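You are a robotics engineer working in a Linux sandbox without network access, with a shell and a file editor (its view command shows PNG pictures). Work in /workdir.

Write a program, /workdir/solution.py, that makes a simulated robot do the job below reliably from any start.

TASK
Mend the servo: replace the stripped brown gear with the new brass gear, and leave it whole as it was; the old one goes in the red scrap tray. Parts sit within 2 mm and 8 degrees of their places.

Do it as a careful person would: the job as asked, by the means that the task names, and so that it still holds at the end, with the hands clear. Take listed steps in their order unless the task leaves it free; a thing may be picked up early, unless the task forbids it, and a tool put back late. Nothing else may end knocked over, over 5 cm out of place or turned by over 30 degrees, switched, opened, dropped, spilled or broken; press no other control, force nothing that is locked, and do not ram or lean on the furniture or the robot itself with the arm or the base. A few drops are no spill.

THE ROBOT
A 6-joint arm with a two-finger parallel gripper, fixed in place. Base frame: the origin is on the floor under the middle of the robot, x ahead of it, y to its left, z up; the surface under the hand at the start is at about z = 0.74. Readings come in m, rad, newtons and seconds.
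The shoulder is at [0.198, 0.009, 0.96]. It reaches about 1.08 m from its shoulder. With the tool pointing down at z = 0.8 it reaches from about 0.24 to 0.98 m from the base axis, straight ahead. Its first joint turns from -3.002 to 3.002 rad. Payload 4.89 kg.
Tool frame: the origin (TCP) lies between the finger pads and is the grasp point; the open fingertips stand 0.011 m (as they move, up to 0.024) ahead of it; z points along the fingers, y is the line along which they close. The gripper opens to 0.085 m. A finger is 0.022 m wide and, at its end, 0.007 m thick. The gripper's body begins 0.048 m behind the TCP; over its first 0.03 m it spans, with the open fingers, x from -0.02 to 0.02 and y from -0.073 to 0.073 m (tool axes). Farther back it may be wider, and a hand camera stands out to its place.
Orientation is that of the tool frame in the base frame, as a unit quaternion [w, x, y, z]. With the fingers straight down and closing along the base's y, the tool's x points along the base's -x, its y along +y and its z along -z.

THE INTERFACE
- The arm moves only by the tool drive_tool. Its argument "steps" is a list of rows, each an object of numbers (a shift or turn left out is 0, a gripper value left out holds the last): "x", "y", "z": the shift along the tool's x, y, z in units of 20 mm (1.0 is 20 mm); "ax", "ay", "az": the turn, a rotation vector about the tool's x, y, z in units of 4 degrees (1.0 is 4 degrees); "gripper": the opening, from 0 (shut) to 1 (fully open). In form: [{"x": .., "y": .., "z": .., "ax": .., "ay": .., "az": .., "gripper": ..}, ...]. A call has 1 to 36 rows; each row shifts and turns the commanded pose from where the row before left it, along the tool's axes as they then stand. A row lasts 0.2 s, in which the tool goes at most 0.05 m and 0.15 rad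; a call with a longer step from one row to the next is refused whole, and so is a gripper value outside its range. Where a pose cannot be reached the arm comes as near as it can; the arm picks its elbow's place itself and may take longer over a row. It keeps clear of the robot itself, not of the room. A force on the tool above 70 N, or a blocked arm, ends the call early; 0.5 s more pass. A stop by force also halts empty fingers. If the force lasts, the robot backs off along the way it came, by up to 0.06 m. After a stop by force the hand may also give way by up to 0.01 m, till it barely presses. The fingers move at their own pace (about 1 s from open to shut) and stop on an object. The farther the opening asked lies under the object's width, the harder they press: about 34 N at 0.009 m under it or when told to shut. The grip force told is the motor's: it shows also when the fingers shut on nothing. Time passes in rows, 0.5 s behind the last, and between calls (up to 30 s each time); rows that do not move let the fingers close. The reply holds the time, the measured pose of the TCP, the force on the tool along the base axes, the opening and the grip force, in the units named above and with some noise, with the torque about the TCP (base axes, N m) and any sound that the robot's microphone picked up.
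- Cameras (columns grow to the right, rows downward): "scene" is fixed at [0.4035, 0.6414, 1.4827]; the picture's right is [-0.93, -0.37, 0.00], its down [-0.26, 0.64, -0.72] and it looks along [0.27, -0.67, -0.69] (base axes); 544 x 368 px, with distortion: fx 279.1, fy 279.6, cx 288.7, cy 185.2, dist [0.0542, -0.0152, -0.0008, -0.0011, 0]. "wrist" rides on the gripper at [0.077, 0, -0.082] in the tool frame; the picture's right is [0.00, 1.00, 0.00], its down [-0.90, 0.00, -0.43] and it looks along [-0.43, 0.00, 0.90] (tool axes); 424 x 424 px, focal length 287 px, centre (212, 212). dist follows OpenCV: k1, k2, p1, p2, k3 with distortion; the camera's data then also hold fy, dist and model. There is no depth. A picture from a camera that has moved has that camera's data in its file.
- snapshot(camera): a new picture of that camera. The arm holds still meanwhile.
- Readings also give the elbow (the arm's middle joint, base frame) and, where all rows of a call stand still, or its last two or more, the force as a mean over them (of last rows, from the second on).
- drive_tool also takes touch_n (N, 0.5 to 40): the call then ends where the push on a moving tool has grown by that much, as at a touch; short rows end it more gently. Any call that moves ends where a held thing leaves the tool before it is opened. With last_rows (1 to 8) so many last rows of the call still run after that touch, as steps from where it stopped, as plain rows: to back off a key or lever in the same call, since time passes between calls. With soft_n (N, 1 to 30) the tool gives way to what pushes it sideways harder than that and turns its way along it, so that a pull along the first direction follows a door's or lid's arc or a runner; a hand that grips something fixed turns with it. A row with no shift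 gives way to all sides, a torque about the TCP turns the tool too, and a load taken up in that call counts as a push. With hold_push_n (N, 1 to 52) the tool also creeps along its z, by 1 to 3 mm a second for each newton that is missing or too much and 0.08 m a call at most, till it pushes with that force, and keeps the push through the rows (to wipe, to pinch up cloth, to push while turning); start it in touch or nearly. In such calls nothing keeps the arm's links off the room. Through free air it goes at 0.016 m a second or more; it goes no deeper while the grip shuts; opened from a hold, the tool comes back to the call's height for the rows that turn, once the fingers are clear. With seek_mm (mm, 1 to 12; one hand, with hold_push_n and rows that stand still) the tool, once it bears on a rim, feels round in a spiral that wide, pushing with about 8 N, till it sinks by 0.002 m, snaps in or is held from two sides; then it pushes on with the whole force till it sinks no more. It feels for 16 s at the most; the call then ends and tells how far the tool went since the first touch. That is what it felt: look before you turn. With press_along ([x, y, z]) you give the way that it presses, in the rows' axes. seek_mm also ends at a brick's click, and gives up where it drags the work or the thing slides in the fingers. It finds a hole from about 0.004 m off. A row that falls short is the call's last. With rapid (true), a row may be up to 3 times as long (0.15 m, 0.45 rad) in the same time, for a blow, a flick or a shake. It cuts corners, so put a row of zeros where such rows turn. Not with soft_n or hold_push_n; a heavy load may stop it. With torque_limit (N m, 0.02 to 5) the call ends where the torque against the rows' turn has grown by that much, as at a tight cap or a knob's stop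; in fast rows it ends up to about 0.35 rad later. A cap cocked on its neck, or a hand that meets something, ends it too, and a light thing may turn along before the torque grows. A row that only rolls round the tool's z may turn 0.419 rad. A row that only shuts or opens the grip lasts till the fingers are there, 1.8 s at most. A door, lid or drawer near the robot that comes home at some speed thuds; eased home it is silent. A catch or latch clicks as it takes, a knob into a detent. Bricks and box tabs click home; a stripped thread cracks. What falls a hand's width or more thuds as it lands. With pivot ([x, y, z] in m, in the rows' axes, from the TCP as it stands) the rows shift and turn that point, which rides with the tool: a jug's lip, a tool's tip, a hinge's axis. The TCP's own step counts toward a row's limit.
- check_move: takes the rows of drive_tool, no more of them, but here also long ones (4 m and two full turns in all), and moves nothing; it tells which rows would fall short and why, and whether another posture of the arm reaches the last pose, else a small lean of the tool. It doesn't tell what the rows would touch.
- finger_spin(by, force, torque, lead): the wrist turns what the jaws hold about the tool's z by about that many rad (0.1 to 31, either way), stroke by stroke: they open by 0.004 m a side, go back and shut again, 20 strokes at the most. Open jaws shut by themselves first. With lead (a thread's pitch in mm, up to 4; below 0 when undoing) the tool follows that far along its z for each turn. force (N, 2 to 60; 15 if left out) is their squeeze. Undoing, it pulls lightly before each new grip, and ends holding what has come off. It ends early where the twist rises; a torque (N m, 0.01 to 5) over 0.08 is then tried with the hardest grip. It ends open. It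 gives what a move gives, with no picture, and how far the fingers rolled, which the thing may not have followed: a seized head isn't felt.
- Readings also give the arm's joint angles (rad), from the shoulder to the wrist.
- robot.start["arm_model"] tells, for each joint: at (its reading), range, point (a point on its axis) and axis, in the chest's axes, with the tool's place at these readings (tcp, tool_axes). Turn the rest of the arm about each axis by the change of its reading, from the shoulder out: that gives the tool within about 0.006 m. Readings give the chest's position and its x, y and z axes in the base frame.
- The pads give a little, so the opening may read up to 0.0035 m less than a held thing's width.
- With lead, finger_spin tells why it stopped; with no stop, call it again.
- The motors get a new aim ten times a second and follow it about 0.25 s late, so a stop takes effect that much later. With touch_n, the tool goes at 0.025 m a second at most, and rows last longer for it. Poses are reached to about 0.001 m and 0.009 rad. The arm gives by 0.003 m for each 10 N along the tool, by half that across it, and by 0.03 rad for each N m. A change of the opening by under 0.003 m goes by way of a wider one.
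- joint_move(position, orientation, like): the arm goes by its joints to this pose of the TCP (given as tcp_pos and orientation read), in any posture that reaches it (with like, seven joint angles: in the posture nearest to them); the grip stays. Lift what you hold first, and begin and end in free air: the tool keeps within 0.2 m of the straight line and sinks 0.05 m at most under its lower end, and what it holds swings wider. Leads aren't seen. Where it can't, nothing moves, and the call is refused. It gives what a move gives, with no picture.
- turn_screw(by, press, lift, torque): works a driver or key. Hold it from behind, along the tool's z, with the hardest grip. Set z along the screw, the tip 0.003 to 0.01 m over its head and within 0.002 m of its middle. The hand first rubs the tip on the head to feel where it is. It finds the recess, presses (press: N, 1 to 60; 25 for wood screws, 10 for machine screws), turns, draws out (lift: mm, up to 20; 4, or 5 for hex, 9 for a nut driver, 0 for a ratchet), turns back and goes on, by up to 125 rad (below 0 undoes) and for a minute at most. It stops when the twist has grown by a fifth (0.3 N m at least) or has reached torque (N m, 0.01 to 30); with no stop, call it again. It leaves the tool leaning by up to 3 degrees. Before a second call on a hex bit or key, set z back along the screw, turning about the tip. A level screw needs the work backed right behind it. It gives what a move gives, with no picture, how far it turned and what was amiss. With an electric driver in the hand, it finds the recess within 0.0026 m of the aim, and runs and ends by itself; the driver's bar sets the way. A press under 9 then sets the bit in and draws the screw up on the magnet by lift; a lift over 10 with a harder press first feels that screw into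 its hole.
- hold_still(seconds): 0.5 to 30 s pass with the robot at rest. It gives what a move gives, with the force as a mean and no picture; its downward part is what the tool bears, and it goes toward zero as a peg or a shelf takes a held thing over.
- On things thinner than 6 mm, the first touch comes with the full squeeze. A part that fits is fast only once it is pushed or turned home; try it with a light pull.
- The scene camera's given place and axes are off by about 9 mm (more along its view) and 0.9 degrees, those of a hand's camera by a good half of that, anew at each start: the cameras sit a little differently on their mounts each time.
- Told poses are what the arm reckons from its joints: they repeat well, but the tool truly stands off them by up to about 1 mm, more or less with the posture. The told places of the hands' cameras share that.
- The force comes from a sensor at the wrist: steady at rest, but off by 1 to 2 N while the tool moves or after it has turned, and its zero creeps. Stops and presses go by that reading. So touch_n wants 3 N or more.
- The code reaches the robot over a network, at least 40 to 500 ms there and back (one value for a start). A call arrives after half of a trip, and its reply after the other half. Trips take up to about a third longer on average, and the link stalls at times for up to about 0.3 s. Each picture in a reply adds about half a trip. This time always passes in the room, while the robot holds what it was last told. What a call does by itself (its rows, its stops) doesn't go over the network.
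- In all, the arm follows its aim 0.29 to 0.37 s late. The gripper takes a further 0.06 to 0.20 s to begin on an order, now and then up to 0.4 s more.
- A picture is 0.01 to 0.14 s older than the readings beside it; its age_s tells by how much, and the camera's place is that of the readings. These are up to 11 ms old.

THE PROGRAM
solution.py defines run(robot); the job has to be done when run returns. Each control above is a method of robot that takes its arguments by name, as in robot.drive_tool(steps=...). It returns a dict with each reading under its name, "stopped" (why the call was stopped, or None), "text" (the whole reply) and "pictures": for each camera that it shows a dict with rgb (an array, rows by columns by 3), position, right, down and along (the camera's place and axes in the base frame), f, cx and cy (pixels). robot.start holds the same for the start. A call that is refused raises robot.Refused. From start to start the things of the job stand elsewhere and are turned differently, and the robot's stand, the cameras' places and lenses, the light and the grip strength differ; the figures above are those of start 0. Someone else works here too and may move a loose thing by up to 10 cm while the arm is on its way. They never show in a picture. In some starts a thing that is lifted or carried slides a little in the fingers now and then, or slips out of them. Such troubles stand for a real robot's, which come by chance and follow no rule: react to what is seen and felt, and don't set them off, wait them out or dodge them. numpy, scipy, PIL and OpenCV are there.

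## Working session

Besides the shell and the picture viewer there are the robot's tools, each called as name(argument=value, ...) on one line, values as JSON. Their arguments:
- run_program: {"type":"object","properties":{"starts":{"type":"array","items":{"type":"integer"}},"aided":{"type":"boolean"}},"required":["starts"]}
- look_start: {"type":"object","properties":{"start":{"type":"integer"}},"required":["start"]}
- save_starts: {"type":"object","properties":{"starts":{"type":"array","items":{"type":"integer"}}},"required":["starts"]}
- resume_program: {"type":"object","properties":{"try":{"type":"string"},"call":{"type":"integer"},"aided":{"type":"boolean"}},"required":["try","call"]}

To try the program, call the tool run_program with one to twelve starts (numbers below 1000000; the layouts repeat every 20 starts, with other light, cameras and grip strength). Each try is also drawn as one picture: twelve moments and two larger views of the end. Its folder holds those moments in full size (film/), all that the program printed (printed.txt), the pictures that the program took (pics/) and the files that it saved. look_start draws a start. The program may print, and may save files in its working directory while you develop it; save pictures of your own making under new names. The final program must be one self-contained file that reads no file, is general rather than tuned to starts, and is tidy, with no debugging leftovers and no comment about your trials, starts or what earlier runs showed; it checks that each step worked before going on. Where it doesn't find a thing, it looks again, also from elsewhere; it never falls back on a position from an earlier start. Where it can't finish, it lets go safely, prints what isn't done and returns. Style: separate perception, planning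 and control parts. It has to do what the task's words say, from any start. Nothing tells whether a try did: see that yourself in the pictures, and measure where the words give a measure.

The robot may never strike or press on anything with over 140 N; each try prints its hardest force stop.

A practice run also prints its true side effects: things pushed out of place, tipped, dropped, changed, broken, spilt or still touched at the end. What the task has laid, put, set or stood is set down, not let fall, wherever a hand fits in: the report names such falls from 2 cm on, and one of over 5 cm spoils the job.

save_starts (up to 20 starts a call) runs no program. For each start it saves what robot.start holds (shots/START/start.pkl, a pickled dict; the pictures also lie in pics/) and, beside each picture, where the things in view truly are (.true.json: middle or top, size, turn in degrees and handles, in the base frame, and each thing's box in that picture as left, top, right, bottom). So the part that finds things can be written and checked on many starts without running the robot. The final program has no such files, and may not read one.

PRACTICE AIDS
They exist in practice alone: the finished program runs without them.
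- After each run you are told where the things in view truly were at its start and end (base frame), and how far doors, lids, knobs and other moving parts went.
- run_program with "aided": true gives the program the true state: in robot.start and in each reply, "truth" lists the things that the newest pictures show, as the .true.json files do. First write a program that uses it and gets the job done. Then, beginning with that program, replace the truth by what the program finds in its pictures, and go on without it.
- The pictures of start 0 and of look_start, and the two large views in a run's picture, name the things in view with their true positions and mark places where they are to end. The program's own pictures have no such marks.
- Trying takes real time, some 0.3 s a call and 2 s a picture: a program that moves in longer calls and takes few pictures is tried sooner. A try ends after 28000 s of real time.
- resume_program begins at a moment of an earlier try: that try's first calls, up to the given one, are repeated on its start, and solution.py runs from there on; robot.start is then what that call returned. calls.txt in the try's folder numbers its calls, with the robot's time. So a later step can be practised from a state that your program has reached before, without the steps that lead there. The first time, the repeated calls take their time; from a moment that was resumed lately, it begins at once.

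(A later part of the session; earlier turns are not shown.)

```bash
cd /workdir; cat src/c_perception.py
```

```text
# ======================================================================================
# Perception
# ======================================================================================

FULL_CONTRAST = 0.08    # colour slope per pixel, as a share of the brightness, of a clear edge
WIDEST_SEARCH = 60      # pixels
LEAST_COVERAGE = 0.25   # the share of a shape's outlines that a view has to show
CLEAR_FIT = 0.75        # the score from which a view shows a shape well
GOOD_FIT = 0.65         # the score from which a shape counts as found
FAIR_FIT = 0.55         # the score that is enough where the shape is expected
NEARBY = 0.12           # how far from its last place a thing is still expected


class View:
    """A picture with its camera. `mount` corrects the told pose; `hiders` are (shape, pose)."""

    def __init__(self, picture, mount=Pose(), hiders=()):
        self.rgb = np.asarray(picture["rgb"], np.float32)
        self.smooth = cv2.GaussianBlur(self.rgb, (0, 0), 0.7)
        axes = np.array([picture["right"], picture["down"], picture["along"]]).T
        self.told = Pose(picture["position"], rotation(rotation_vector(axes)))
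        self.camera = self.told @ mount
        self.focal = np.array([picture["f"], picture.get("fy", picture["f"])])
        self.centre = np.array([picture["cx"], picture["cy"]]) - 0.5
        self.hiders = list(hiders)
        if picture.get("dist") is not None:
            matrix = np.diag([*self.focal, 1.0])
            matrix[:2, 2] = self.centre
            self.smooth = cv2.undistort(self.smooth, matrix, np.asarray(picture["dist"], float))

    @cached_property
    def slopes(self):
        """Each colour's change per column and row, as a share of the brightness there."""
        soft = cv2.GaussianBlur(self.smooth, (0, 0), 0.6)
        brightness = cv2.blur(soft.mean(2), (7, 7)) + 25
        slopes = np.array(np.gradient(soft, axis=(1, 0))) / brightness[..., None]
        return np.pad(slopes, [(0, 0), (WIDEST_SEARCH,) * 2, (WIDEST_SEARCH,) * 2, (0, 0)])

    def project(self, points, camera=None):
        seen = (camera or self.camera).inner(points)
        return seen[..., :2] / np.maximum(seen[..., 2:], 1 * MM) * self.focal + self.centre

    def rays(self, pixels):
        flat = (np.asarray(pixels, float) - self.centre) / self.focal
        return np.concatenate([flat, np.ones_like(flat[..., :1])], -1) @ self.camera.R.T

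    def on_level(self, pixels, z):
        rays = self.rays(pixels)
        return self.camera.p + rays * (z - self.camera.p[2]) / np.minimum(rays[..., 2:], -1e-3)

    def frames(self, pixels, margin=3):
        size = np.array(self.rgb.shape[1::-1])
        return ((pixels >= margin) & (pixels <= size - 1 - margin)).all(-1)

    def colours(self, pixels):
        grid = pixels.astype(np.float32)
        return cv2.remap(self.smooth, grid[..., 0], grid[..., 1], cv2.INTER_CUBIC,
                         borderMode=cv2.BORDER_REPLICATE)

    def hidden(self, points, more=()):
        """Which points have a solid between them and the camera."""
        rays = self.camera.p - points
        path = points[:, None] + rays[:, None] * np.linspace(0.01, 0.8, 80)[:, None]
        hidden = np.zeros(len(points), bool)
        for hiders, margin in ((self.hiders, 0.8 * MM), (more, 0)):
            for shape, pose in hiders:
                hidden |= shape.distance(pose.inner(path)).min(1) < margin
        return hidden

    def silhouette(self, things):
        mask = np.zeros(self.rgb.shape[:2], np.uint8)
        for shape, pose in things:
            for solid in shape.solids:
                points = (pose @ shape.lie).outer(solid.points())
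                points = points[self.camera.inner(points)[:, 2] > 0.02]
                if len(points) > 2:
                    hull = cv2.convexHull(np.round(self.project(points) * 8).astype(np.int32))
                    cv2.fillConvexPoly(mask, hull, 1, shift=3)
        return mask


class Edges:
    """The outline points of a shape that a view shows, and the picture's edges near them."""

    def __init__(self, view, shape, pose):
        points, outward = pose.outer(shape.points), shape.outward @ pose.R.T
        rays = view.camera.p - points
        expected = shape.side * (rays * outward).sum(1) >= 0
        resolved = (shape.size * view.focal[0] / np.linalg.norm(rays, axis=1) - 0.5).clip(0.1, 1)
        share = shape.share * resolved
        shown = expected & view.frames(view.project(points)) & ~view.hidden(points, [(shape, pose)])
        self.view, self.shape, self.shown = view, shape, shown
        self.points, self.share, self.colour = shape.points[shown], share[shown], shape.colour[shown]
        self.coverage = self.share.sum() / share[expected].sum()
        self.place(pose)

    def place(self, pose):
        outward = self.shape.outward[self.shown] * 0.1 * MM
        self.pixels = self.view.project(pose.outer(self.points))
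        along = self.view.project(pose.outer(self.points + np.cross(self.shape.lie.R[:, 2], outward))) - self.pixels
        away = self.view.project(pose.outer(self.points + outward)) - self.pixels
        normals = along[:, ::-1] * [1, -1] / np.linalg.norm(along, axis=1, keepdims=True)
        self.normals = normals * np.sign((normals * away).sum(1, keepdims=True))

    def best_shift(self, reach):
        """The score and the shift, within reach pixels, at which the outlines lie best."""
        span = 2 * reach + 1
        scores = np.zeros((span, span), np.float32)
        corners = np.round(self.pixels).astype(int) + WIDEST_SEARCH - reach
        for (column, row), (du, dv), colour, share in zip(corners, self.normals.tolist(), self.colour, self.share):
            across, down = self.view.slopes[:, row:row + span, column:column + span]
            inward = cv2.addWeighted(across, -du, down, -dv, 0)
            if colour.any():
                contrast = cv2.transform(inward, colour[None]).clip(0)
            else:
                contrast = 0.6 * np.sqrt(cv2.transform(inward * inward, np.ones((1, 3))))
            scores += float(share) * contrast / (contrast + FULL_CONTRAST)
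        _, score, _, place = cv2.minMaxLoc(scores)
        return score / self.share.sum(), np.array(place) - reach

    def match(self, reach):
        """Find each point's edge within reach pixels across the outline."""
        steps = np.arange(-reach - 1, reach + 1.01, 0.5)
        profile = self.view.colours(self.pixels[:, None] + self.normals[:, None] * steps[:, None])
        brightness = profile.mean((1, 2))[:, None] + 25
        inward, colour = profile[:, :-2] - profile[:, 2:], self.colour[:, None]
        contrast = np.where(colour.any(-1), (inward * colour).sum(-1), 0.6 * np.linalg.norm(inward, axis=-1))
        contrast /= brightness
        nearness = np.exp(-0.5 * (steps[2:-2] / reach) ** 2)
        peak = (contrast[:, 1:-1] * nearness).argmax(1) + 1
        before, top, after = (contrast[np.arange(len(peak)), peak + k] for k in (-1, 0, 1))
        between = 0.5 * (after - before) / np.maximum(2 * top - before - after, 1e-6)
        self.offsets = steps[peak + 1] + 0.5 * between.clip(-1, 1)
        self.targets = self.pixels + self.normals * self.offsets[:, None]
        self.strength = (top / FULL_CONTRAST).clip(0, 1)

    def misfit(self, pose, camera=None):
        across = ((self.view.project(pose.outer(self.points), camera) - self.targets) * self.normals).sum(1)
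        return across * self.strength / self.shape.blur[self.shown]

    def score(self):
        """The share of the shown outlines that lie on clear edges."""
        near = np.exp(-0.5 * (self.offsets / (0.7 + 0.5 * self.shape.blur[self.shown])) ** 2)
        return float(self.share @ (self.strength * near) / self.share.sum())


def search(view, shape, guess, reach, turns=(0.0,)):
    """The pose near guess, shifted on its level and turned by one of turns, that lies best."""
    middle = guess.outer(shape.middle)
    pixels = min(int(reach * view.focal[0] / np.linalg.norm(middle - view.camera.p)) + 1, WIDEST_SEARCH)
    best_score, best = 0, guess
    for turn in turns:
        pose = guess.turned(turn * UP)
        edges = Edges(view, shape, pose)
        if edges.coverage < LEAST_COVERAGE:
            continue
        score, shift = edges.best_shift(pixels)
        if score > best_score:
            best_score, best = score, pose.shifted(view.on_level(view.project(middle) + shift, middle[2]) - middle)
    return best


def refine(views, shape, guess, shift, turn, frame=None):
    """Fit a shape's pose to the edges in views; returns the pose and a score from 0 to 1.

    shift (mm) and turn (degrees) tell how far it may be off guess, along and about the axes of frame.
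    """
    frame = frame or Pose(guess.p)
    spread = np.concatenate([np.array(shift) * MM, np.array(turn) * DEG])

    def posed(x):
        return guess.turned(frame.R @ (x * spread)[3:], frame.p).shifted(frame.R @ (x * spread)[:3])

    def misfit(x):
        pose = posed(x)
        errors = np.concatenate([e.misfit(pose) for e in edges])
        return np.concatenate([0.5 * errors / (1 + errors ** 2 / 4) ** 0.4, x])

    edges = [Edges(view, shape, guess) for view in views]
    if min(e.coverage for e in edges) < LEAST_COVERAGE:
        return guess, 0.0
    x = np.zeros(6)
    for reach in (3, 2, 2, 2):
        for e in edges:
            e.match(reach)
        x = least_squares(misfit, x, method="lm", max_nfev=60).x
        for e in edges:
            e.place(posed(x))
    for e in edges:
        e.match(2)
    return posed(x), min(e.score() for e in edges)


def calibrate(views, things):
    """Find how the hand camera truly sits, from views of upright things, given as (shape, pose).

    Returns the mount's correction, the things' poses and each view's score for each thing.
    """
    def unpack(x):
        poses = [pose.shifted([dx, dy, 0]).turned(turn * UP)
                 for (_, pose), (dx, dy, turn) in zip(things, x[6:].reshape(-1, 3))]
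        return Pose(x[:3], rotation(x[3:6])), poses

    def misfit(x):
        mount, poses = unpack(x)
        errors = [e.misfit(poses[k], e.view.told @ mount) for k, e in matches]
        return np.concatenate(errors + [x[:3] / (10 * MM), x[3:6] / DEG])

    x = np.zeros(6 + 3 * len(things))
    for reach in (25 * MM, 3 * MM):
        mount, poses = unpack(x)
        matches, scores = [], np.zeros((len(views), len(things)))
        for n, view in enumerate(views):
            view.camera = view.told @ mount
            for k, (shape, _) in enumerate(things):
                pose = search(view, shape, poses[k], reach)
                pose, scores[n, k] = refine([view], shape, pose, (8, 8, 8), (0.5, 0.5, 4))
                if scores[n, k] > 0.5:
                    matches.append((k, Edges(view, shape, pose)))
                    matches[-1][1].match(2)
        x = least_squares(misfit, x, x_scale=MM, loss="soft_l1").x
    return *unpack(x), scores


def patches(view, thing, z):
    """Places on the level z where something of a thing's size and tint stands out, the clearest first."""
    size = thing.shape.radius * view.focal[0] / (1.15 * (view.camera.p[2] - z))
    tint = thing.tint(*cv2.split(view.smooth.clip(0) + 15))
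    tint = (tint - np.median(tint)).clip(0)
    shown = 1 - cv2.dilate(view.silhouette(view.hiders), np.ones((5, 5))).astype(np.float32)
    near, wide = (cv2.GaussianBlur(tint * shown, (0, 0), sigma) / (cv2.GaussianBlur(shown, (0, 0), sigma) + 1e-4)
                  for sigma in (0.5 * size, 1.3 * size))
    contrast = (near - wide) * shown
    window = np.ones((2 * int(size) + 1,) * 2)
    rows, columns = np.nonzero((contrast == cv2.dilate(contrast, window)) & (contrast > 0.005))
    order = np.argsort(-contrast[rows, columns])
    return view.on_level(np.c_[columns, rows][order], z + thing.shape.middle[2]) - thing.shape.middle


def recognise(view, shape, guess, reach, swing=0.0, depth=0.0):
    """The upright pose that fits the view best, and its score.

    It may be off guess by reach on its level, by swing in its turn and by depth in its height.
    """
    swing = min(swing, shape.period / 2)
    turns = np.linspace(-swing, swing, 2 * round(swing / (6 * DEG)) + 1)
    shift, turn = np.array([3, 3, 0]) + depth / MM, (0, 0, 4 if shape.period else 0)
    pose, score = max((refine([view], shape, start, shift, turn)
                       for start in (search(view, shape, guess, reach, turns), guess)), key=lambda fit: fit[1])
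    return like_turned(pose, shape, guess.yaw), score


def triangulate(views, shape, first):
    """Find in the second view what the first shows at the pose first; returns its pose in both and its score."""
    second, _ = recognise(views[1], shape, first, 8 * MM, 24 * DEG)
    across = []
    for view, pose in zip(views, (first, second)):
        ray = pose.outer(shape.middle) - view.camera.p
        across.append(np.eye(3) - np.outer(ray, ray) / (ray @ ray))
    middle = np.linalg.solve(sum(across), sum(a @ view.camera.p for a, view in zip(across, views)))
    return refine(views, shape, Pose(middle - shape.middle, second.R), (2, 2, 2), (0, 0, 3 if shape.period else 0))


def held_pose(view, shape, grip, tool):
    """A held part's pose in the tool frame, seen near grip, where it should be; None if it has slid from there."""
    expected = tool @ grip
    pose, score = recognise(view, shape, expected, 5 * MM, 24 * DEG, 1 * MM)
    if score < FAIR_FIT or np.linalg.norm(pose.p - expected.p) > 1.8 * MM:
        return None
    expected = expected.turned(wrap(pose.yaw - expected.yaw) * UP)
    pose, _ = refine([view], shape, expected, (0.4, 0.4, 0.8), (0, 0, 2 if shape.period else 0))
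    return tool.inverse() @ pose


def is_convincing(pose, score, before):
    return score > (FAIR_FIT if before and level_distance(pose.p, before.p) < NEARBY else GOOD_FIT)


def sightings(view, ways, z, depth, before):
    """Yield in which of its ways and where a thing seems to stand, about at the level z, the likeliest first.

    If it stood somewhere before, go outward from there ring by ring, since far clutter may stand out more.
    """
    places = patches(view, ways[0], z)
    rings = np.digitize(level_distance(places, before.p), [NEARBY, 2 * NEARBY]) if before else np.zeros(len(places))
    for ring in np.unique(rings):
        fits = [(thing, *recognise(view, thing.shape, Pose.upright(place), 0.8 * thing.shape.radius, np.pi, depth))
                for place in places[rings == ring][:4] for thing in ways]
        fits.sort(key=lambda fit: -fit[2])
        yield from ((thing, pose) for thing, pose, score in fits if is_convincing(pose, score, before))


def is_flat_around(views, place, radius):
    """Whether two views agree on a ring of the table about a place, as they do unless something unknown rises there."""
    places = place + heading(np.arange(0, 360, 3) * DEG) * (radius + np.arange(8, 42, 2) * MM)[:, None, None]
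    shown, logs = np.ones(places.shape[:2], np.uint8), []
    for view in views:
        pixels = view.project(places)
        shown &= view.frames(pixels) & ~view.hidden(places.reshape(-1, 3)).reshape(shown.shape)
        logs.append(np.log(view.colours(pixels).clip(0).mean(-1) + 15))
    change = cv2.blur(logs[0] - logs[1], (3, 3))[cv2.erode(shown, np.ones((3, 3))) > 0]
    return len(change) > 0 and np.mean(np.abs(change - np.median(change)) > 0.3) < 0.045


def bare_table(view, centre, reach=0.3, cell=2.5 * MM):
    """Places on the table around centre, and how far the table is seen to be bare around each."""
    steps = np.arange(-reach, reach, cell)
    places = centre + np.stack(np.meshgrid(steps, steps, [0.0]), -1)[:, :, 0]
    pixels = view.project(places)
    logs = np.log(cv2.blur(view.colours(pixels), (3, 3)).clip(0) + 15)
    shown = view.frames(pixels)
    logs -= np.median(logs[shown & (level_distance(places, centre) < reach / 2)], 0)
    bare = shown & (np.ptp(logs, axis=-1) < 0.2) & (np.abs(logs.mean(-1)) < 0.7)
    room = cv2.distanceTransform(np.pad(bare, 1).astype(np.uint8), cv2.DIST_L2, 5)[1:-1, 1:-1] * cell
    return places[::4, ::4].reshape(-1, 3), room[::4, ::4].ravel()
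```

```bash
cd /workdir; cat src/d_planning.py src/e_control.py
```

```text
# ======================================================================================
# Planning
# ======================================================================================

CARRY_HEIGHT = 0.145        # of the TCP over the table: a held part clears the servo
OVERVIEW_HEIGHT = 0.34      # the hand clears all that stands on the table
HOVER = 35 * MM             # how high over a grasp the hand stops to look
FINGER_ROOM = 12 * MM       # how much wider than a part the fingers open
PAD_REACH = 7 * MM          # how far beside their middle the pads still hold a part
WRIST_RANGE = 155 * DEG     # how far the camera's side may turn away from the robot
NUDGES = [np.zeros(3), *MM * heading(np.array([0, 180, 90, 270]) * DEG)]    # of the aim, for each try at a seat


class Bench:
    """What is known of the things on the table."""

    def __init__(self):
        self.table_z = NOMINAL_TABLE_Z
        self.poses = {}     # of what stands by itself
        self.seated = {RED_WHEEL, BLACK_COVER, GREY_GEAR, BROWN_GEAR}

    def seat(self, part):
        return self.poses[SERVO] @ Pose(np.array(part.seat) * MM)

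    def pose(self, thing):
        return self.seat(thing) if thing in self.seated else self.poses[thing]

    def solids(self, but=()):
        known = [*self.poses, *self.seated] if SERVO in self.poses else []
        return [(OPEN_SERVO if thing is SERVO else thing.shape, self.pose(thing))
                for thing in known if thing not in but]


def homeward(place):
    """The yaw at a place that points to the robot."""
    return np.arctan2(-place[1], -place[0])


def wrist_swing(tool):
    return wrap(tool.yaw - homeward(tool.p))


def unwound(tool):
    """The tool pose, turned back as far as the wrist's range needs."""
    return tool.turned((np.clip(wrist_swing(tool), -WRIST_RANGE, WRIST_RANGE) - wrist_swing(tool)) * UP)


def is_taken(place, solids):
    return any(shape.distance(pose.inner(place + 5 * MM * UP)) < 5 * MM for shape, pose in solids)


def within_reach(place):
    return 0.33 < np.hypot(place[0], place[1]) < 0.95


def drawn_in(tool):
    """The tool pose, taken toward the robot as far as the arm needs at that height."""
    excess = np.hypot(*tool.p[:2]) - np.interp(tool.p[2], [0.8, 0.9, 1.1], [0.96, 0.94, 0.85])
    return tool.shifted(max(excess, 0) * heading(homeward(tool.p)))


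def lookouts(centre):
    """Places to look from for a thing that should be near centre."""
    frame = Pose.upright(centre, homeward(centre))
    places = [frame.outer([near, side, 0]) for near, side in
              [(0, 0), (0, 0.2), (0, -0.2), (0.15, 0), (-0.1, 0.1), (-0.1, -0.1), (0.12, 0.35), (0.12, -0.35)]]
    return [place for place in places if within_reach(place)]


def sweep(start):
    """Places to look from on an arc about the robot, beginning at the hand."""
    return [-0.6 * heading(homeward(start) + turn * DEG) for turn in (0, -25, 25, -50, 50)]


def calibration_poses(wheel, table_z):
    """Tool poses that show the servo from several sides and in several parts of the picture."""
    stations = [(70, 0, 0, 130), (35, -40, 40, 130), (0, 0, 0, 210), (0, -50, 0, 130),
                (-35, -40, -40, 130), (-70, 0, 0, 130)]
    return [Pose.downward([*wheel[:2], table_z], homeward(wheel) + turn * DEG) @ Pose(np.array([x, y, -z]) * MM)
            for turn, x, y, z in stations]


def tipped(part, pose, lean):
    """A part's pose after a turn about its middle and about the line along which the fingers close."""
    return pose.turned(lean * pose.R[:, 1], pose.outer(part.shape.middle))


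def grasp_pose(part, pose, lean=0.0):
    """The tool pose that grips a part standing at pose."""
    tcp = np.array(part.tips) * MM + fingertip_reach(part.width) * UP
    return tipped(part, Pose.upright(pose.p, pose.yaw), lean) @ Pose.downward(tcp, np.pi + part.grip_turn)


def clearance(part, pose, solids, lean=0.0):
    """How far the open hand stays from solids when it is about to grip a part at pose."""
    hand = Shape(hand_shape(part.width + FINGER_ROOM).solids + [CAMERA_BODY])
    tool = grasp_pose(part, pose, lean)
    return min((hand.distance(tool.inner(at.outer(shape.body()))).min() for shape, at in solids), default=np.inf)


def hover_pose(part, pose, solids=()):
    """The tool pose over a grasp, raised until the hand is clear of solids."""
    pose = pose.shifted(HOVER * UP)
    while clearance(part, pose, solids) < 8 * MM:
        pose = pose.shifted(10 * MM * UP)
    return grasp_pose(part, pose)


def grasp_offsets(part, pose, solids):
    """Turns of the hand about a part and slides along the pads that grip it too, the clearest and smallest first."""
    def cost(offset):
        lack = max(8 - clearance(part, pose @ offset, solids) / MM, 0)
        return 0.5 * lack ** 2 + np.linalg.norm(offset.p) / MM + offset.yaw ** 2

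    offsets = [Pose.upright(slide * heading(turn * DEG + part.grip_turn), turn * DEG)
               for slide in np.linspace(0, PAD_REACH - part.tips[0] * MM, 3) for turn in part.turns]
    usable = [offset for offset in offsets if abs(wrist_swing(grasp_pose(part, pose @ offset))) < WRIST_RANGE]
    return sorted(usable or offsets, key=cost)


def roomiest_hold(lie, pose, solids):
    """The first hold on a part that leaves the fingers room beside solids, else the one that comes nearest."""
    def room(hold):
        return min(clearance(hold, pose @ grasp_offsets(hold, pose, solids)[0], solids), 3 * MM)

    return max(holds(lie), key=room)


def parking_pose(part, bench, places, room):
    """Where to lay a part: on bare table on the robot's side of the servo, as near as the hand allows."""
    servo = bench.poses[SERVO]
    away = level_distance(places, servo.p)
    fit = (room > max(part.shape.radius + 20 * MM, 45 * MM)) & (away > 0.1)
    fit &= (places - servo.p) @ heading(homeward(servo.p)) > 0.4 * away
    for pose in bench.poses.values():
        fit &= level_distance(places, pose.p) > 75 * MM
    for place in places[fit][np.argsort(away[fit])]:
        pose = Pose.upright(place, homeward(place) + np.pi / 2 if part.leans else servo.yaw)
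        gaps = (clearance(part, pose, bench.solids(), lean) for lean in (0, *part.leans))
        if within_reach(place) and min(gaps) > 20 * MM:
            return pose
    return None


# ======================================================================================
# Control
# ======================================================================================

ROW_SHIFT, ROW_TURN, MOST_ROWS = 20 * MM, 4 * DEG, 36


class Unfinished(Exception):
    """A step cannot be done."""


class Slipped(Exception):
    """The held part has left the fingers."""


def path_rows(start, goal, step):
    """Rows along the straight line from start to goal, turning the way that the wrist can."""
    turn = (wrist_swing(goal) - wrist_swing(start) + wrap(homeward(goal.p) - homeward(start.p))) * UP
    lean = rotation_vector(goal.R @ start.turned(turn).R.T)
    shift = goal.p - start.p
    count = int(max(np.linalg.norm(shift) / step, np.linalg.norm(turn + lean) / 0.12)) + 1
    poses = [start.turned(t * turn).turned(t * lean).shifted(t * shift) for t in np.linspace(0, 1, count + 1)]
    changes = [a.inverse() @ b for a, b in zip(poses, poses[1:])]
    return [dict(zip(("x", "y", "z", "ax", "ay", "az"),
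                     np.r_[change.p / ROW_SHIFT, rotation_vector(change.R) / ROW_TURN].tolist()))
            for change in changes]


class Arm:
    """Moves the tool. Rows shift the commanded pose, so that pose is kept track of as `aim`."""

    def __init__(self, robot):
        self.robot, self.reading = robot, robot.start
        self.aim = self.pose
        self.holding, self.snapped = False, False

    @property
    def pose(self):
        w, x, y, z = self.reading["orientation"]
        return Pose(self.reading["tcp_pos"], Rotation.from_quat([x, y, z, w]).as_matrix())

    @property
    def gap(self):
        return self.reading["finger_gap"]

    @property
    def hand(self):
        return hand_shape(self.gap), self.pose

    @property
    def load(self):
        return self.reading.get("mean force", self.reading["ft_force"])[2]

    def drive(self, rows, goal, **options):
        """Run rows that lead to goal; returns whether they ran to their end."""
        for first in range(0, len(rows), MOST_ROWS):
            self.reading = self.robot.drive_tool(steps=rows[first:first + MOST_ROWS], **options)
            self.snapped |= "snap" in str(self.reading.get("heard"))
            slipped = self.holding and (self.gap < 2 * MM or "left the tool" in str(self.reading["stopped"]))
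            if slipped or self.reading["stopped"]:
                break
        self.aim = goal.at_height(self.pose.p[2]) if self.reading["stopped"] else goal
        off = self.aim.inverse() @ self.pose
        if np.linalg.norm(off.p) > 6 * MM or np.linalg.norm(rotation_vector(off.R)) > 2 * DEG:
            self.aim = self.pose
        if slipped:
            self.holding = False
            raise Slipped
        return self.aim is goal

    def move(self, *way, step=35 * MM, rest=2, **options):
        rows = [row for start, goal in zip((self.aim, *way), way) for row in path_rows(start, goal, step)]
        return self.drive(rows + [{}] * rest, way[-1], **options)

    def rise(self, by, step=15 * MM, rest=0):
        return self.move(self.aim.shifted(by * UP), step=step, rest=rest)

    def travel(self, goal, over):
        """Go to goal, crossing no lower than the height over; returns whether the arm reaches that far."""
        height = max(over, goal.p[2], self.aim.p[2])
        above = drawn_in(goal.at_height(height))
        if self.aim.p[2] < height - 3 * MM:
            self.move(drawn_in(self.aim.at_height(height)), step=25 * MM, rest=0)
        arrived = self.move(above, above, goal)
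        if self.reading["stopped"]:
            raise Unfinished("the arm was stopped on its way")
        return arrived

    def trim(self, tolerance):
        """The tool stops up to a millimetre off its aim, differently each time: come in anew till it is near."""
        goal = self.aim
        for attempt in range(10):
            error = self.pose.p - goal.p
            if np.hypot(*error[:2]) < tolerance * (1 + 0.15 * attempt) and abs(error[2]) < 0.7 * MM:
                return
            self.aim = goal.shifted(0.35 * error)
            self.move(goal.shifted(5 * MM * UP).turned(2 * DEG * UP), goal)

    def lower(self, z):
        """Come straight down to the height z; returns False if something is in the way."""
        return self.move(self.aim.at_height(z), step=4 * MM, touch_n=4)

    def press(self, lowest, force):
        """Go down till something bears the force, ease off and return that height; None if nothing does.

        The force reading is off after a fast move, so the tool should have come down slowly.
        """
        free, height, sinking = self.load, self.pose.p[2], True
        for _ in range(30):
            if sinking and self.load - free < 1 and self.aim.p[2] > lowest + MM:
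                self.move(self.aim.at_height(lowest), step=0.8 * MM, rest=0, touch_n=3)
            self.rise(-MM, rest=2)
            height, sinking = self.pose.p[2], self.pose.p[2] < height - 0.5 * MM
            if self.load - free > force:
                self.move(self.aim.at_height(height), rest=0)
                return height
            if height < lowest:
                break
        return None

    def seek(self, force):
        """Feel round for a way down from where the tool bears; returns the height at which it ends."""
        self.drive([{}] * 3, self.aim, hold_push_n=force, seek_mm=2)
        self.aim = self.pose
        return self.aim.p[2]

    def open(self, gap):
        self.holding = False
        self.drive([{"gripper": min(gap / FULL_OPENING, 1.0)}, {}], self.aim)

    def grip(self, width):
        """Shut the fingers; returns whether they hold something of that width."""
        self.drive([{"gripper": 0.0}, {}, {}], self.aim)
        self.holding = abs(self.gap - width) < 2.5 * MM
        return self.holding
```

```bash
cd /workdir; cat src/f_job.py
```

```text
# ======================================================================================
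# The job
# ======================================================================================

TRIES = 6


class Scout:
    """Carries the hand camera about and keeps the bench's poses up to date."""

    def __init__(self, robot, arm, bench):
        self.robot, self.arm, self.bench = robot, arm, bench
        self.mount = Pose()

    def look(self, hiders=()):
        return View(self.robot.snapshot(camera="wrist")["pictures"]["wrist"], self.mount, [*hiders, self.arm.hand])

    def look_from(self, tool, hiders=()):
        self.arm.travel(unwound(tool), self.bench.table_z + CARRY_HEIGHT)
        return self.look(hiders)

    def overlook(self, place, hiders=(), aside=0.0):
        tool = Pose.downward([*place[:2], self.bench.table_z + OVERVIEW_HEIGHT], homeward(place))
        return self.look_from(drawn_in(tool @ Pose([0, aside, 0])), hiders)

    def candidates(self, ways, places, depth=4 * MM):
        """Look from above each place in turn, and yield the poses at which a thing seems to lie in one of its ways."""
        z, before = self.bench.table_z, self.bench.poses.get(ways[0])
        hiders = [] if SERVO in ways else self.bench.solids(but=ways)
        for place in places:
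            for thing, guess in sightings(self.overlook(place, hiders), ways, z, depth, before):
                if not within_reach(guess.p) or is_taken(guess.at_height(z).p, hiders):
                    continue
                pose, score = self.from_two_sides(thing, guess, depth, hiders)
                if is_convincing(pose, score, before):
                    yield like_turned(pose, thing.shape, before.yaw if before else homeward(pose.p) + np.pi)

    def from_two_sides(self, thing, guess, depth, hiders):
        """A thing's pose near guess and its score. If glare spoils one side, go farther to the other.

        It may seem off the table's level by depth. What does not stand on the table, like a print, scores nothing.
        """
        def sight(aside):
            view = self.overlook(guess.p, hiders, aside)
            pose, score = recognise(view, shape, guess, 0.8 * shape.radius, np.pi, depth)
            return score, aside, view, pose

        shape, z = thing.shape, self.bench.table_z
        (worse, _, second, _), (better, side, first, seen) = sorted(map(sight, (-0.07, 0.07)))
        if worse < CLEAR_FIT < better:
            second = self.overlook(guess.p, hiders, 2.8 * side)
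        pose, score = triangulate([first, second], shape, seen)
        free = not isinstance(thing, Part) or is_flat_around([first, second], pose.at_height(z).p, shape.radius)
        return pose, score if free and abs(pose.p[2] - z) < depth + 12 * MM else 0.0

    def find(self, thing, places, depth=4 * MM):
        if pose := next(self.candidates([thing], places, depth), None):
            return pose
        raise Unfinished(f"the {thing.name} was not found")

    def find_loose(self, thing):
        poses = self.bench.poses
        poses[thing] = self.find(thing, lookouts(poses.get(thing, poses[SERVO]).p))

    def hints(self):
        """Places where the scene camera shows something like the servo or the scrap tray."""
        start = self.robot.start
        joints = [(Shape([Box(*[(-75, 75)] * 3)]), Pose(np.add(point, start["chest position"])))
                  for point in start["arm_model"]["point"][:-1]]
        view = View(start["pictures"]["scene"], hiders=joints)
        return [place for thing in (SERVO, TRAY)
                for place in list(filter(within_reach, patches(view, thing, self.bench.table_z)[:8]))[:1]]

    def find_servo(self):
        """Find the closed servo, and use it to learn how the hand camera sits and how high the table is."""
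        places = self.hints() + sweep(self.arm.pose.p)
        for attempt in range(TRIES):
            servo = self.find(SERVO, places, 15 * MM)
            places.insert(0, servo.p)
            turn = (0, 30, -30)[attempt % 3] * DEG
            view = self.look_from(Pose.downward(servo.p + 0.2 * UP, homeward(servo.p) + turn))
            servo, _ = recognise(view, CLOSED_SERVO, servo, 15 * MM, depth=5 * MM)
            wheel, score = recognise(view, WHEEL, servo.shifted(RED_WHEEL.seat[2] * MM * UP), 28 * MM, np.pi)
            if score < FAIR_FIT:
                continue
            if servo.inner(wheel.p)[0] > 0:
                servo = servo.turned(np.pi * UP)
            views = []
            for tool in calibration_poses(wheel.p, max(servo.p[2], self.bench.table_z)):
                self.arm.move(tool)
                views.append(self.look())
            mount, (servo, wheel), scores = calibrate(views, [(CLOSED_SERVO, servo), (WHEEL, wheel)])
            if scores[:, 0].min() < FAIR_FIT or np.median(scores[:, 1]) < GOOD_FIT:
                continue
            if table_z := self.feel_height(servo):
                self.mount = mount.shifted((table_z - servo.p[2]) * UP @ view.told.R)
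                self.bench.table_z, self.bench.poses[SERVO] = table_z, servo.at_height(table_z)
                return
        raise Unfinished("the servo could not be measured")

    def feel_height(self, servo):
        """The table's height, by a touch on the wheel: pictures cannot tell a higher table from a lower camera."""
        wheel = servo.outer(np.array(RED_WHEEL.seat) * MM)
        stack = wheel[2] - servo.p[2] + WHEEL_HEIGHT + fingertip_reach(0)
        low, high = np.sort([servo.p[2], self.bench.table_z]) + stack
        self.arm.move(Pose.downward([*wheel[:2], high + 28 * MM], homeward(wheel)))
        self.arm.open(0)
        self.arm.lower(high + 12 * MM)
        height = self.arm.press(low - 10 * MM, 2)
        self.arm.rise(20 * MM)
        return height and height - stack

    def check_servo(self, view):
        """Update the servo's pose from a close view; returns whether it still is about where it was."""
        bench, before = self.bench, self.bench.poses[SERVO]
        pose, score = recognise(view, OPEN_SERVO, before, 8 * MM, 6 * DEG)
        if score < GOOD_FIT:
            pose = self.find(SERVO, lookouts(before.p))
        bench.poses[SERVO] = pose.at_height(bench.table_z)
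        return score >= GOOD_FIT and level_distance(pose.p, before.p) < 3 * MM

    def check_tray(self, view):
        """Update the scrap tray's pose from a view; returns whether it still is about where it was."""
        before = self.bench.poses[TRAY]
        pose, score = recognise(view, SCRAP_TRAY, before, 15 * MM, 6 * DEG)
        if score < FAIR_FIT:
            self.find_loose(TRAY)
            return False
        self.bench.poses[TRAY] = pose
        return level_distance(pose.p, before.p) < 5 * MM

    def parking_place(self, part):
        servo = self.bench.poses[SERVO].p
        centre = servo + 0.14 * heading(homeward(servo))
        for aside in (0, -0.12, 0.12):
            if pose := parking_pose(part, self.bench, *bare_table(self.overlook(centre, aside=aside), centre)):
                return pose
        raise Unfinished(f"there is no room to lay the {part.name}")

    def measurements(self, part, guess):
        """Yield a part's pose as seen from one side and from just over its grasp, and then with the other side."""
        bench, seated = self.bench, part in self.bench.seated
        for turn in (60 * DEG, -45 * DEG):
            hiders = bench.solids(but=[part, SERVO] if seated else [part]) + [(MIDDLE_PIN, bench.poses[SERVO])]
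            hover = hover_pose(part, guess, hiders)
            turn *= np.sign(wrap(homeward(hover.p) - hover.yaw) or 1)
            side = self.look_from(hover.turned(turn * UP).at_height(bench.table_z + CARRY_HEIGHT), hiders)
            pose, score = recognise(side, part.shape, guess, (5 if seated else 25) * MM, 24 * DEG)
            if score > FAIR_FIT:
                near = self.look_from(hover_pose(part, pose, hiders), hiders)
                pose, score = triangulate([side, near], part.shape, pose)
            if score > FAIR_FIT:
                yield pose

    def locate(self, part):
        """Measure a loose part, and search for it if it is not where it was."""
        before = self.bench.poses[part]
        for guess in chain([before], self.candidates([part], 2 * lookouts(before.p))):
            if pose := next(self.measurements(part, guess), None):
                self.bench.poses[part] = pose
                return pose
        raise Unfinished(f"the {part.name} was not found")

    def find_fallen(self, part):
        """Search for a fallen part; returns the one of its lies that fits best from close by, and its pose."""
        bench, ways = self.bench, lies(part)
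        before, hiders = bench.poses[part], bench.solids(but=[part])
        for guess in self.candidates(ways, 2 * lookouts(before.p)):
            tool = Pose.downward(guess.p, homeward(guess.p)).at_height(bench.table_z + CARRY_HEIGHT)
            views = [self.look_from(tool.turned(turn * DEG * UP), hiders) for turn in (-50, 50)]
            fits = {}
            for lie in ways:
                first, _ = recognise(views[0], lie.shape, guess, 12 * MM, np.pi, 4 * MM)
                fits[lie] = triangulate(views, lie.shape, first)
            lie = max(ways, key=lambda way: fits[way][1])
            pose, score = fits[lie]
            if score > GOOD_FIT:
                return lie, like_turned(pose, lie.shape, before.yaw)
        raise Unfinished(f"the {part.name} was not found")

    def locate_seat(self, part):
        """Measure the servo from just over the grasp of a part that sits on it."""
        bench = self.bench
        for _ in range(TRIES):
            if self.check_servo(self.look_from(hover_pose(part, bench.seat(part)), bench.solids(but=[SERVO]))):
                return bench.seat(part)
        raise Unfinished("the servo could not be measured")

    def sees_seated(self, part, aside, above, turn):
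        """Whether a part is seen at its seat, and off it by no more than these."""
        for pose in self.measurements(part, self.bench.seat(part)):
            off = self.locate_seat(part).inverse() @ pose
            if np.hypot(*off.p[:2]) < aside and -2 * MM < off.p[2] < above and abs(off.yaw) < turn:
                return True
        return False


class Mender:
    """Takes the steps of the job, and checks each."""

    def __init__(self, robot):
        self.arm, self.bench = Arm(robot), Bench()
        self.scout = Scout(robot, self.arm, self.bench)
        self.held = None            # the part in the hand
        self.grip = None            # its pose in the tool frame
        self.rest = None            # where it can be laid aside
        self.home = None            # the part that was last felt to go home
        self.fallen = None          # a part that has slipped and may not be on its foot
        self.misses = 0             # grasps that have failed in a row
        self.regrips = Counter()    # how often each part was laid aside to be gripped anew

    def steps(self):
        """Each step's name, action, check and thing."""
        return ([("find the servo, the scrap tray and the brass gear", self.survey, self.is_found, BRASS_GEAR)]
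                + [(f"take off the {part.name}", self.take_off, self.is_off, part)
                   for part in (RED_WHEEL, BLACK_COVER, GREY_GEAR)]
                + [("put the brown gear in the scrap tray", self.scrap, self.is_scrapped, BROWN_GEAR)]
                + [(f"fit the {part.name}", self.fit, self.is_fitted, part)
                   for part in (BRASS_GEAR, GREY_GEAR, BLACK_COVER, RED_WHEEL)]
                + [("see that the brown gear is still in the scrap tray", self.scrap, self.is_scrapped, BROWN_GEAR)])

    def take(self, action, check, part):
        """Repeat an action until its check passes."""
        for _ in range(TRIES):
            if check(part):
                return
            try:
                action(part)
            except Slipped:
                self.note_slip(part)
        if not check(part):
            raise Unfinished(f"each try with the {part.name} failed")

    # Checks

    def is_found(self, part):
        return part in self.bench.poses

    def is_off(self, part):
        return part not in self.bench.seated and self.scout.locate(part) is not None

    def is_scrapped(self, part):
        bench = self.bench
        if part in bench.seated:
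            return False
        view = self.scout.overlook(bench.poses[TRAY].p, bench.solids(but=[TRAY, part]))
        self.scout.check_tray(view)
        fits = (recognise(view, lie.shape, bench.poses[part], 50 * MM, np.pi) for lie in lies(part))
        return any(score > GOOD_FIT and TRAY_INSIDE.distance(bench.poses[TRAY].inner(pose.p)) < 0
                   for pose, score in fits)

    def is_fitted(self, part):
        return part is self.home and self.scout.sees_seated(part, aside=1.7 * MM, above=part.slack, turn=5 * DEG)

    # Actions

    def survey(self, spare):
        self.scout.find_servo()
        self.scout.find_loose(TRAY)
        self.scout.find_loose(spare)

    def take_off(self, part):
        self.rest = self.scout.parking_place(part)
        if self.pick(part):
            self.lay_aside()

    def scrap(self, part):
        self.stand_up(part)
        bench, self.rest = self.bench, None
        if not self.pick(part):
            return
        for _ in range(TRIES):
            tray = bench.poses[TRAY].p
            place = Pose.upright([*tray[:2], bench.table_z + TRAY_FLOOR], homeward(tray) + np.pi)
            view = self.look_past_part(place, 25 * MM, bench.solids(but=[TRAY]))
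            if self.scout.check_tray(view) and self.set_down(place):
                return
        self.lay_aside()

    def fit(self, part):
        """Put a part on its seat. One that seems to have slid is gripped anew, and after two times led by feel."""
        self.home = None
        self.stand_up(part)
        if not self.pick(part):
            return
        for nudge in NUDGES:
            if not self.sight_seat(part) and self.regrips[part] < 2:
                break
            if self.insert(part, nudge):
                self.bench.seated.add(part)
                self.home = part
                self.let_go()
                return
        self.regrips[part] += 1
        self.lay_aside()

    # Handling

    def carry_to(self, tool):
        if not self.arm.travel(tool, self.bench.table_z + CARRY_HEIGHT):
            raise Unfinished("a place is out of the arm's reach")

    def pick(self, part, lean=0.0):
        """Grip a part and lift it clear; returns whether that worked."""
        arm, bench = self.arm, self.bench
        arm.open(part.width + FINGER_ROOM)
        if part in bench.seated:
            pose, offset = self.scout.locate_seat(part), Pose()
        else:
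            pose = self.rest = self.scout.locate(part)
            offsets = grasp_offsets(part, pose, bench.solids(but=[part]))
            offset = offsets[self.misses % len(offsets)]
        tool = grasp_pose(part, pose @ offset, lean)
        if offset.yaw or lean:
            self.carry_to(tool.at_height(bench.table_z + CARRY_HEIGHT))
        arm.move(tool.shifted(HOVER * UP))
        arm.trim(0.35 * MM)
        if not (arm.lower(tool.p[2]) and arm.grip(part.width)):
            self.misses += 1
            arm.open(part.width + FINGER_ROOM)
            arm.rise(HOVER)
            return False
        grip = tool.inverse() @ (pose if part.shape.period else pose.turned(offset.yaw * UP))
        self.held, self.grip, self.misses = part, grip.shifted((arm.pose.inner(pose.p) - grip.p) * [1, 0, 1]), 0
        bench.seated.discard(part)
        bench.poses.pop(part, None)
        arm.rise(part.entry + 3 * MM, 3 * MM)
        return True

    def let_go(self):
        part, self.held = self.held, None
        self.arm.open(part.width + FINGER_ROOM)
        self.arm.rise(HOVER, 10 * MM, rest=1)

    def note_slip(self, part):
        """See whether a part that has left the fingers fell on its seat; if not, it is looked for below them."""
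        bench, last, self.held = self.bench, self.arm.pose @ self.grip, None
        self.arm.rise(HOVER)
        self.arm.open(part.width + FINGER_ROOM)
        bench.seated.add(part)
        if not self.scout.sees_seated(part, aside=3 * MM, above=part.entry + 3 * MM, turn=np.pi):
            bench.seated.remove(part)
            bench.poses[part] = Pose.upright([*last.p[:2], bench.table_z], last.yaw)
            self.fallen = part if len(lies(part)) > 1 else None

    def stand_up(self, part):
        """Turn a part that has tumbled back on its foot, at a place where the hand has room to lean."""
        poses, place = self.bench.poses, None
        for _ in range(TRIES):
            if part is not self.fallen:
                return
            lie, pose = self.scout.find_fallen(part)
            del poses[part]
            hold = roomiest_hold(lie, pose, self.bench.solids())
            poses[hold] = pose
            if lie is part:
                self.fallen = None
                return
            place = place or self.scout.parking_place(lie)
            there = level_distance(pose.p, place.p) < 20 * MM and abs(wrap(pose.yaw - place.yaw)) < 20 * DEG
            before, after = hold.leans if there or hold is not lie else (0, 0)
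            if self.pick(hold, before):
                pose, self.rest = place, tipped(lie, place, after - before)
                self.lay_aside()
            del poses[hold]
            poses[part] = pose
        raise Unfinished(f"the {part.name} could not be stood up")

    def set_down(self, pose):
        """Lower the held part to pose, and let go if it is felt to stand there; returns whether it does."""
        tool = pose @ self.grip.inverse()
        self.carry_to(tool.shifted(HOVER * UP))
        if not (self.arm.lower(tool.p[2] + 10 * MM) and self.arm.press(tool.p[2] - 10 * MM, 2)):
            return False
        self.bench.poses[self.held] = pose
        self.let_go()
        return True

    def lay_aside(self):
        for _ in range(TRIES):
            if self.rest and self.set_down(self.rest):
                return
            self.rest = self.scout.parking_place(self.held)
        raise Unfinished(f"the {self.held.name} could not be set down")

    def look_past_part(self, pose, back, hiders):
        """Look at the place where the held part is to go, with the hand drawn back from it."""
        tool = (pose @ self.grip.inverse()).at_height(self.bench.table_z + CARRY_HEIGHT + 10 * MM)
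        view = self.scout.look_from(tool @ Pose([-back, 0, 0]), hiders)
        view.hiders.append((self.held.shape, self.arm.pose @ self.grip))
        return view

    def sight_seat(self, part):
        """Measure the servo and the part in the fingers; returns False if the part has slid in them."""
        bench = self.bench
        for _ in range(TRIES):
            view = self.look_past_part(bench.seat(part), 25 * MM + part.shape.radius, bench.solids(but=[SERVO]))
            if self.scout.check_servo(view):
                view.hiders = [self.arm.hand]
                grip = held_pose(view, part.shape, self.grip, self.arm.pose)
                self.grip = grip or self.grip
                return grip is not None
        raise Unfinished("the servo could not be measured")

    def insert(self, part, nudge):
        """Lower the held part on its seat, feeling for it if need be; returns whether it went home."""
        arm, seat = self.arm, self.bench.seat(part)
        tool = seat.shifted(seat.R @ nudge) @ self.grip.inverse()

        def is_home(height):
            return arm.snapped or height < tool.p[2] + part.slack

        self.carry_to(tool.shifted((part.clear + 8 * MM) * UP))
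        arm.snapped = False
        arm.trim(0.25 * MM)
        arm.lower(tool.p[2] + part.entry + 3 * MM)
        height = arm.press(tool.p[2] - 5 * MM, part.push)
        if height and (is_home(height) or is_home(arm.seek(part.push))):
            return True
        arm.rise(part.entry + 3 * MM, 3 * MM)
        return False

    def leave(self):
        """Set down what is still held, and take the hand clear."""
        with suppress(Slipped, Unfinished):
            if self.held:
                self.lay_aside()
        self.arm.holding = False
        self.arm.move(drawn_in(self.arm.aim.at_height(self.bench.table_z + OVERVIEW_HEIGHT)), step=25 * MM)


def run(robot):
    mender = Mender(robot)
    steps = mender.steps()
    try:
        while steps:
            mender.take(*steps[0][1:])
            steps.pop(0)
        print("The servo is mended and the brown gear is in the scrap tray.")
    except (Unfinished, robot.Refused) as reason:
        print(f"Stopped: {reason}. Not done: {'; '.join(step[0] for step in steps)}.")
    mender.leave()
```

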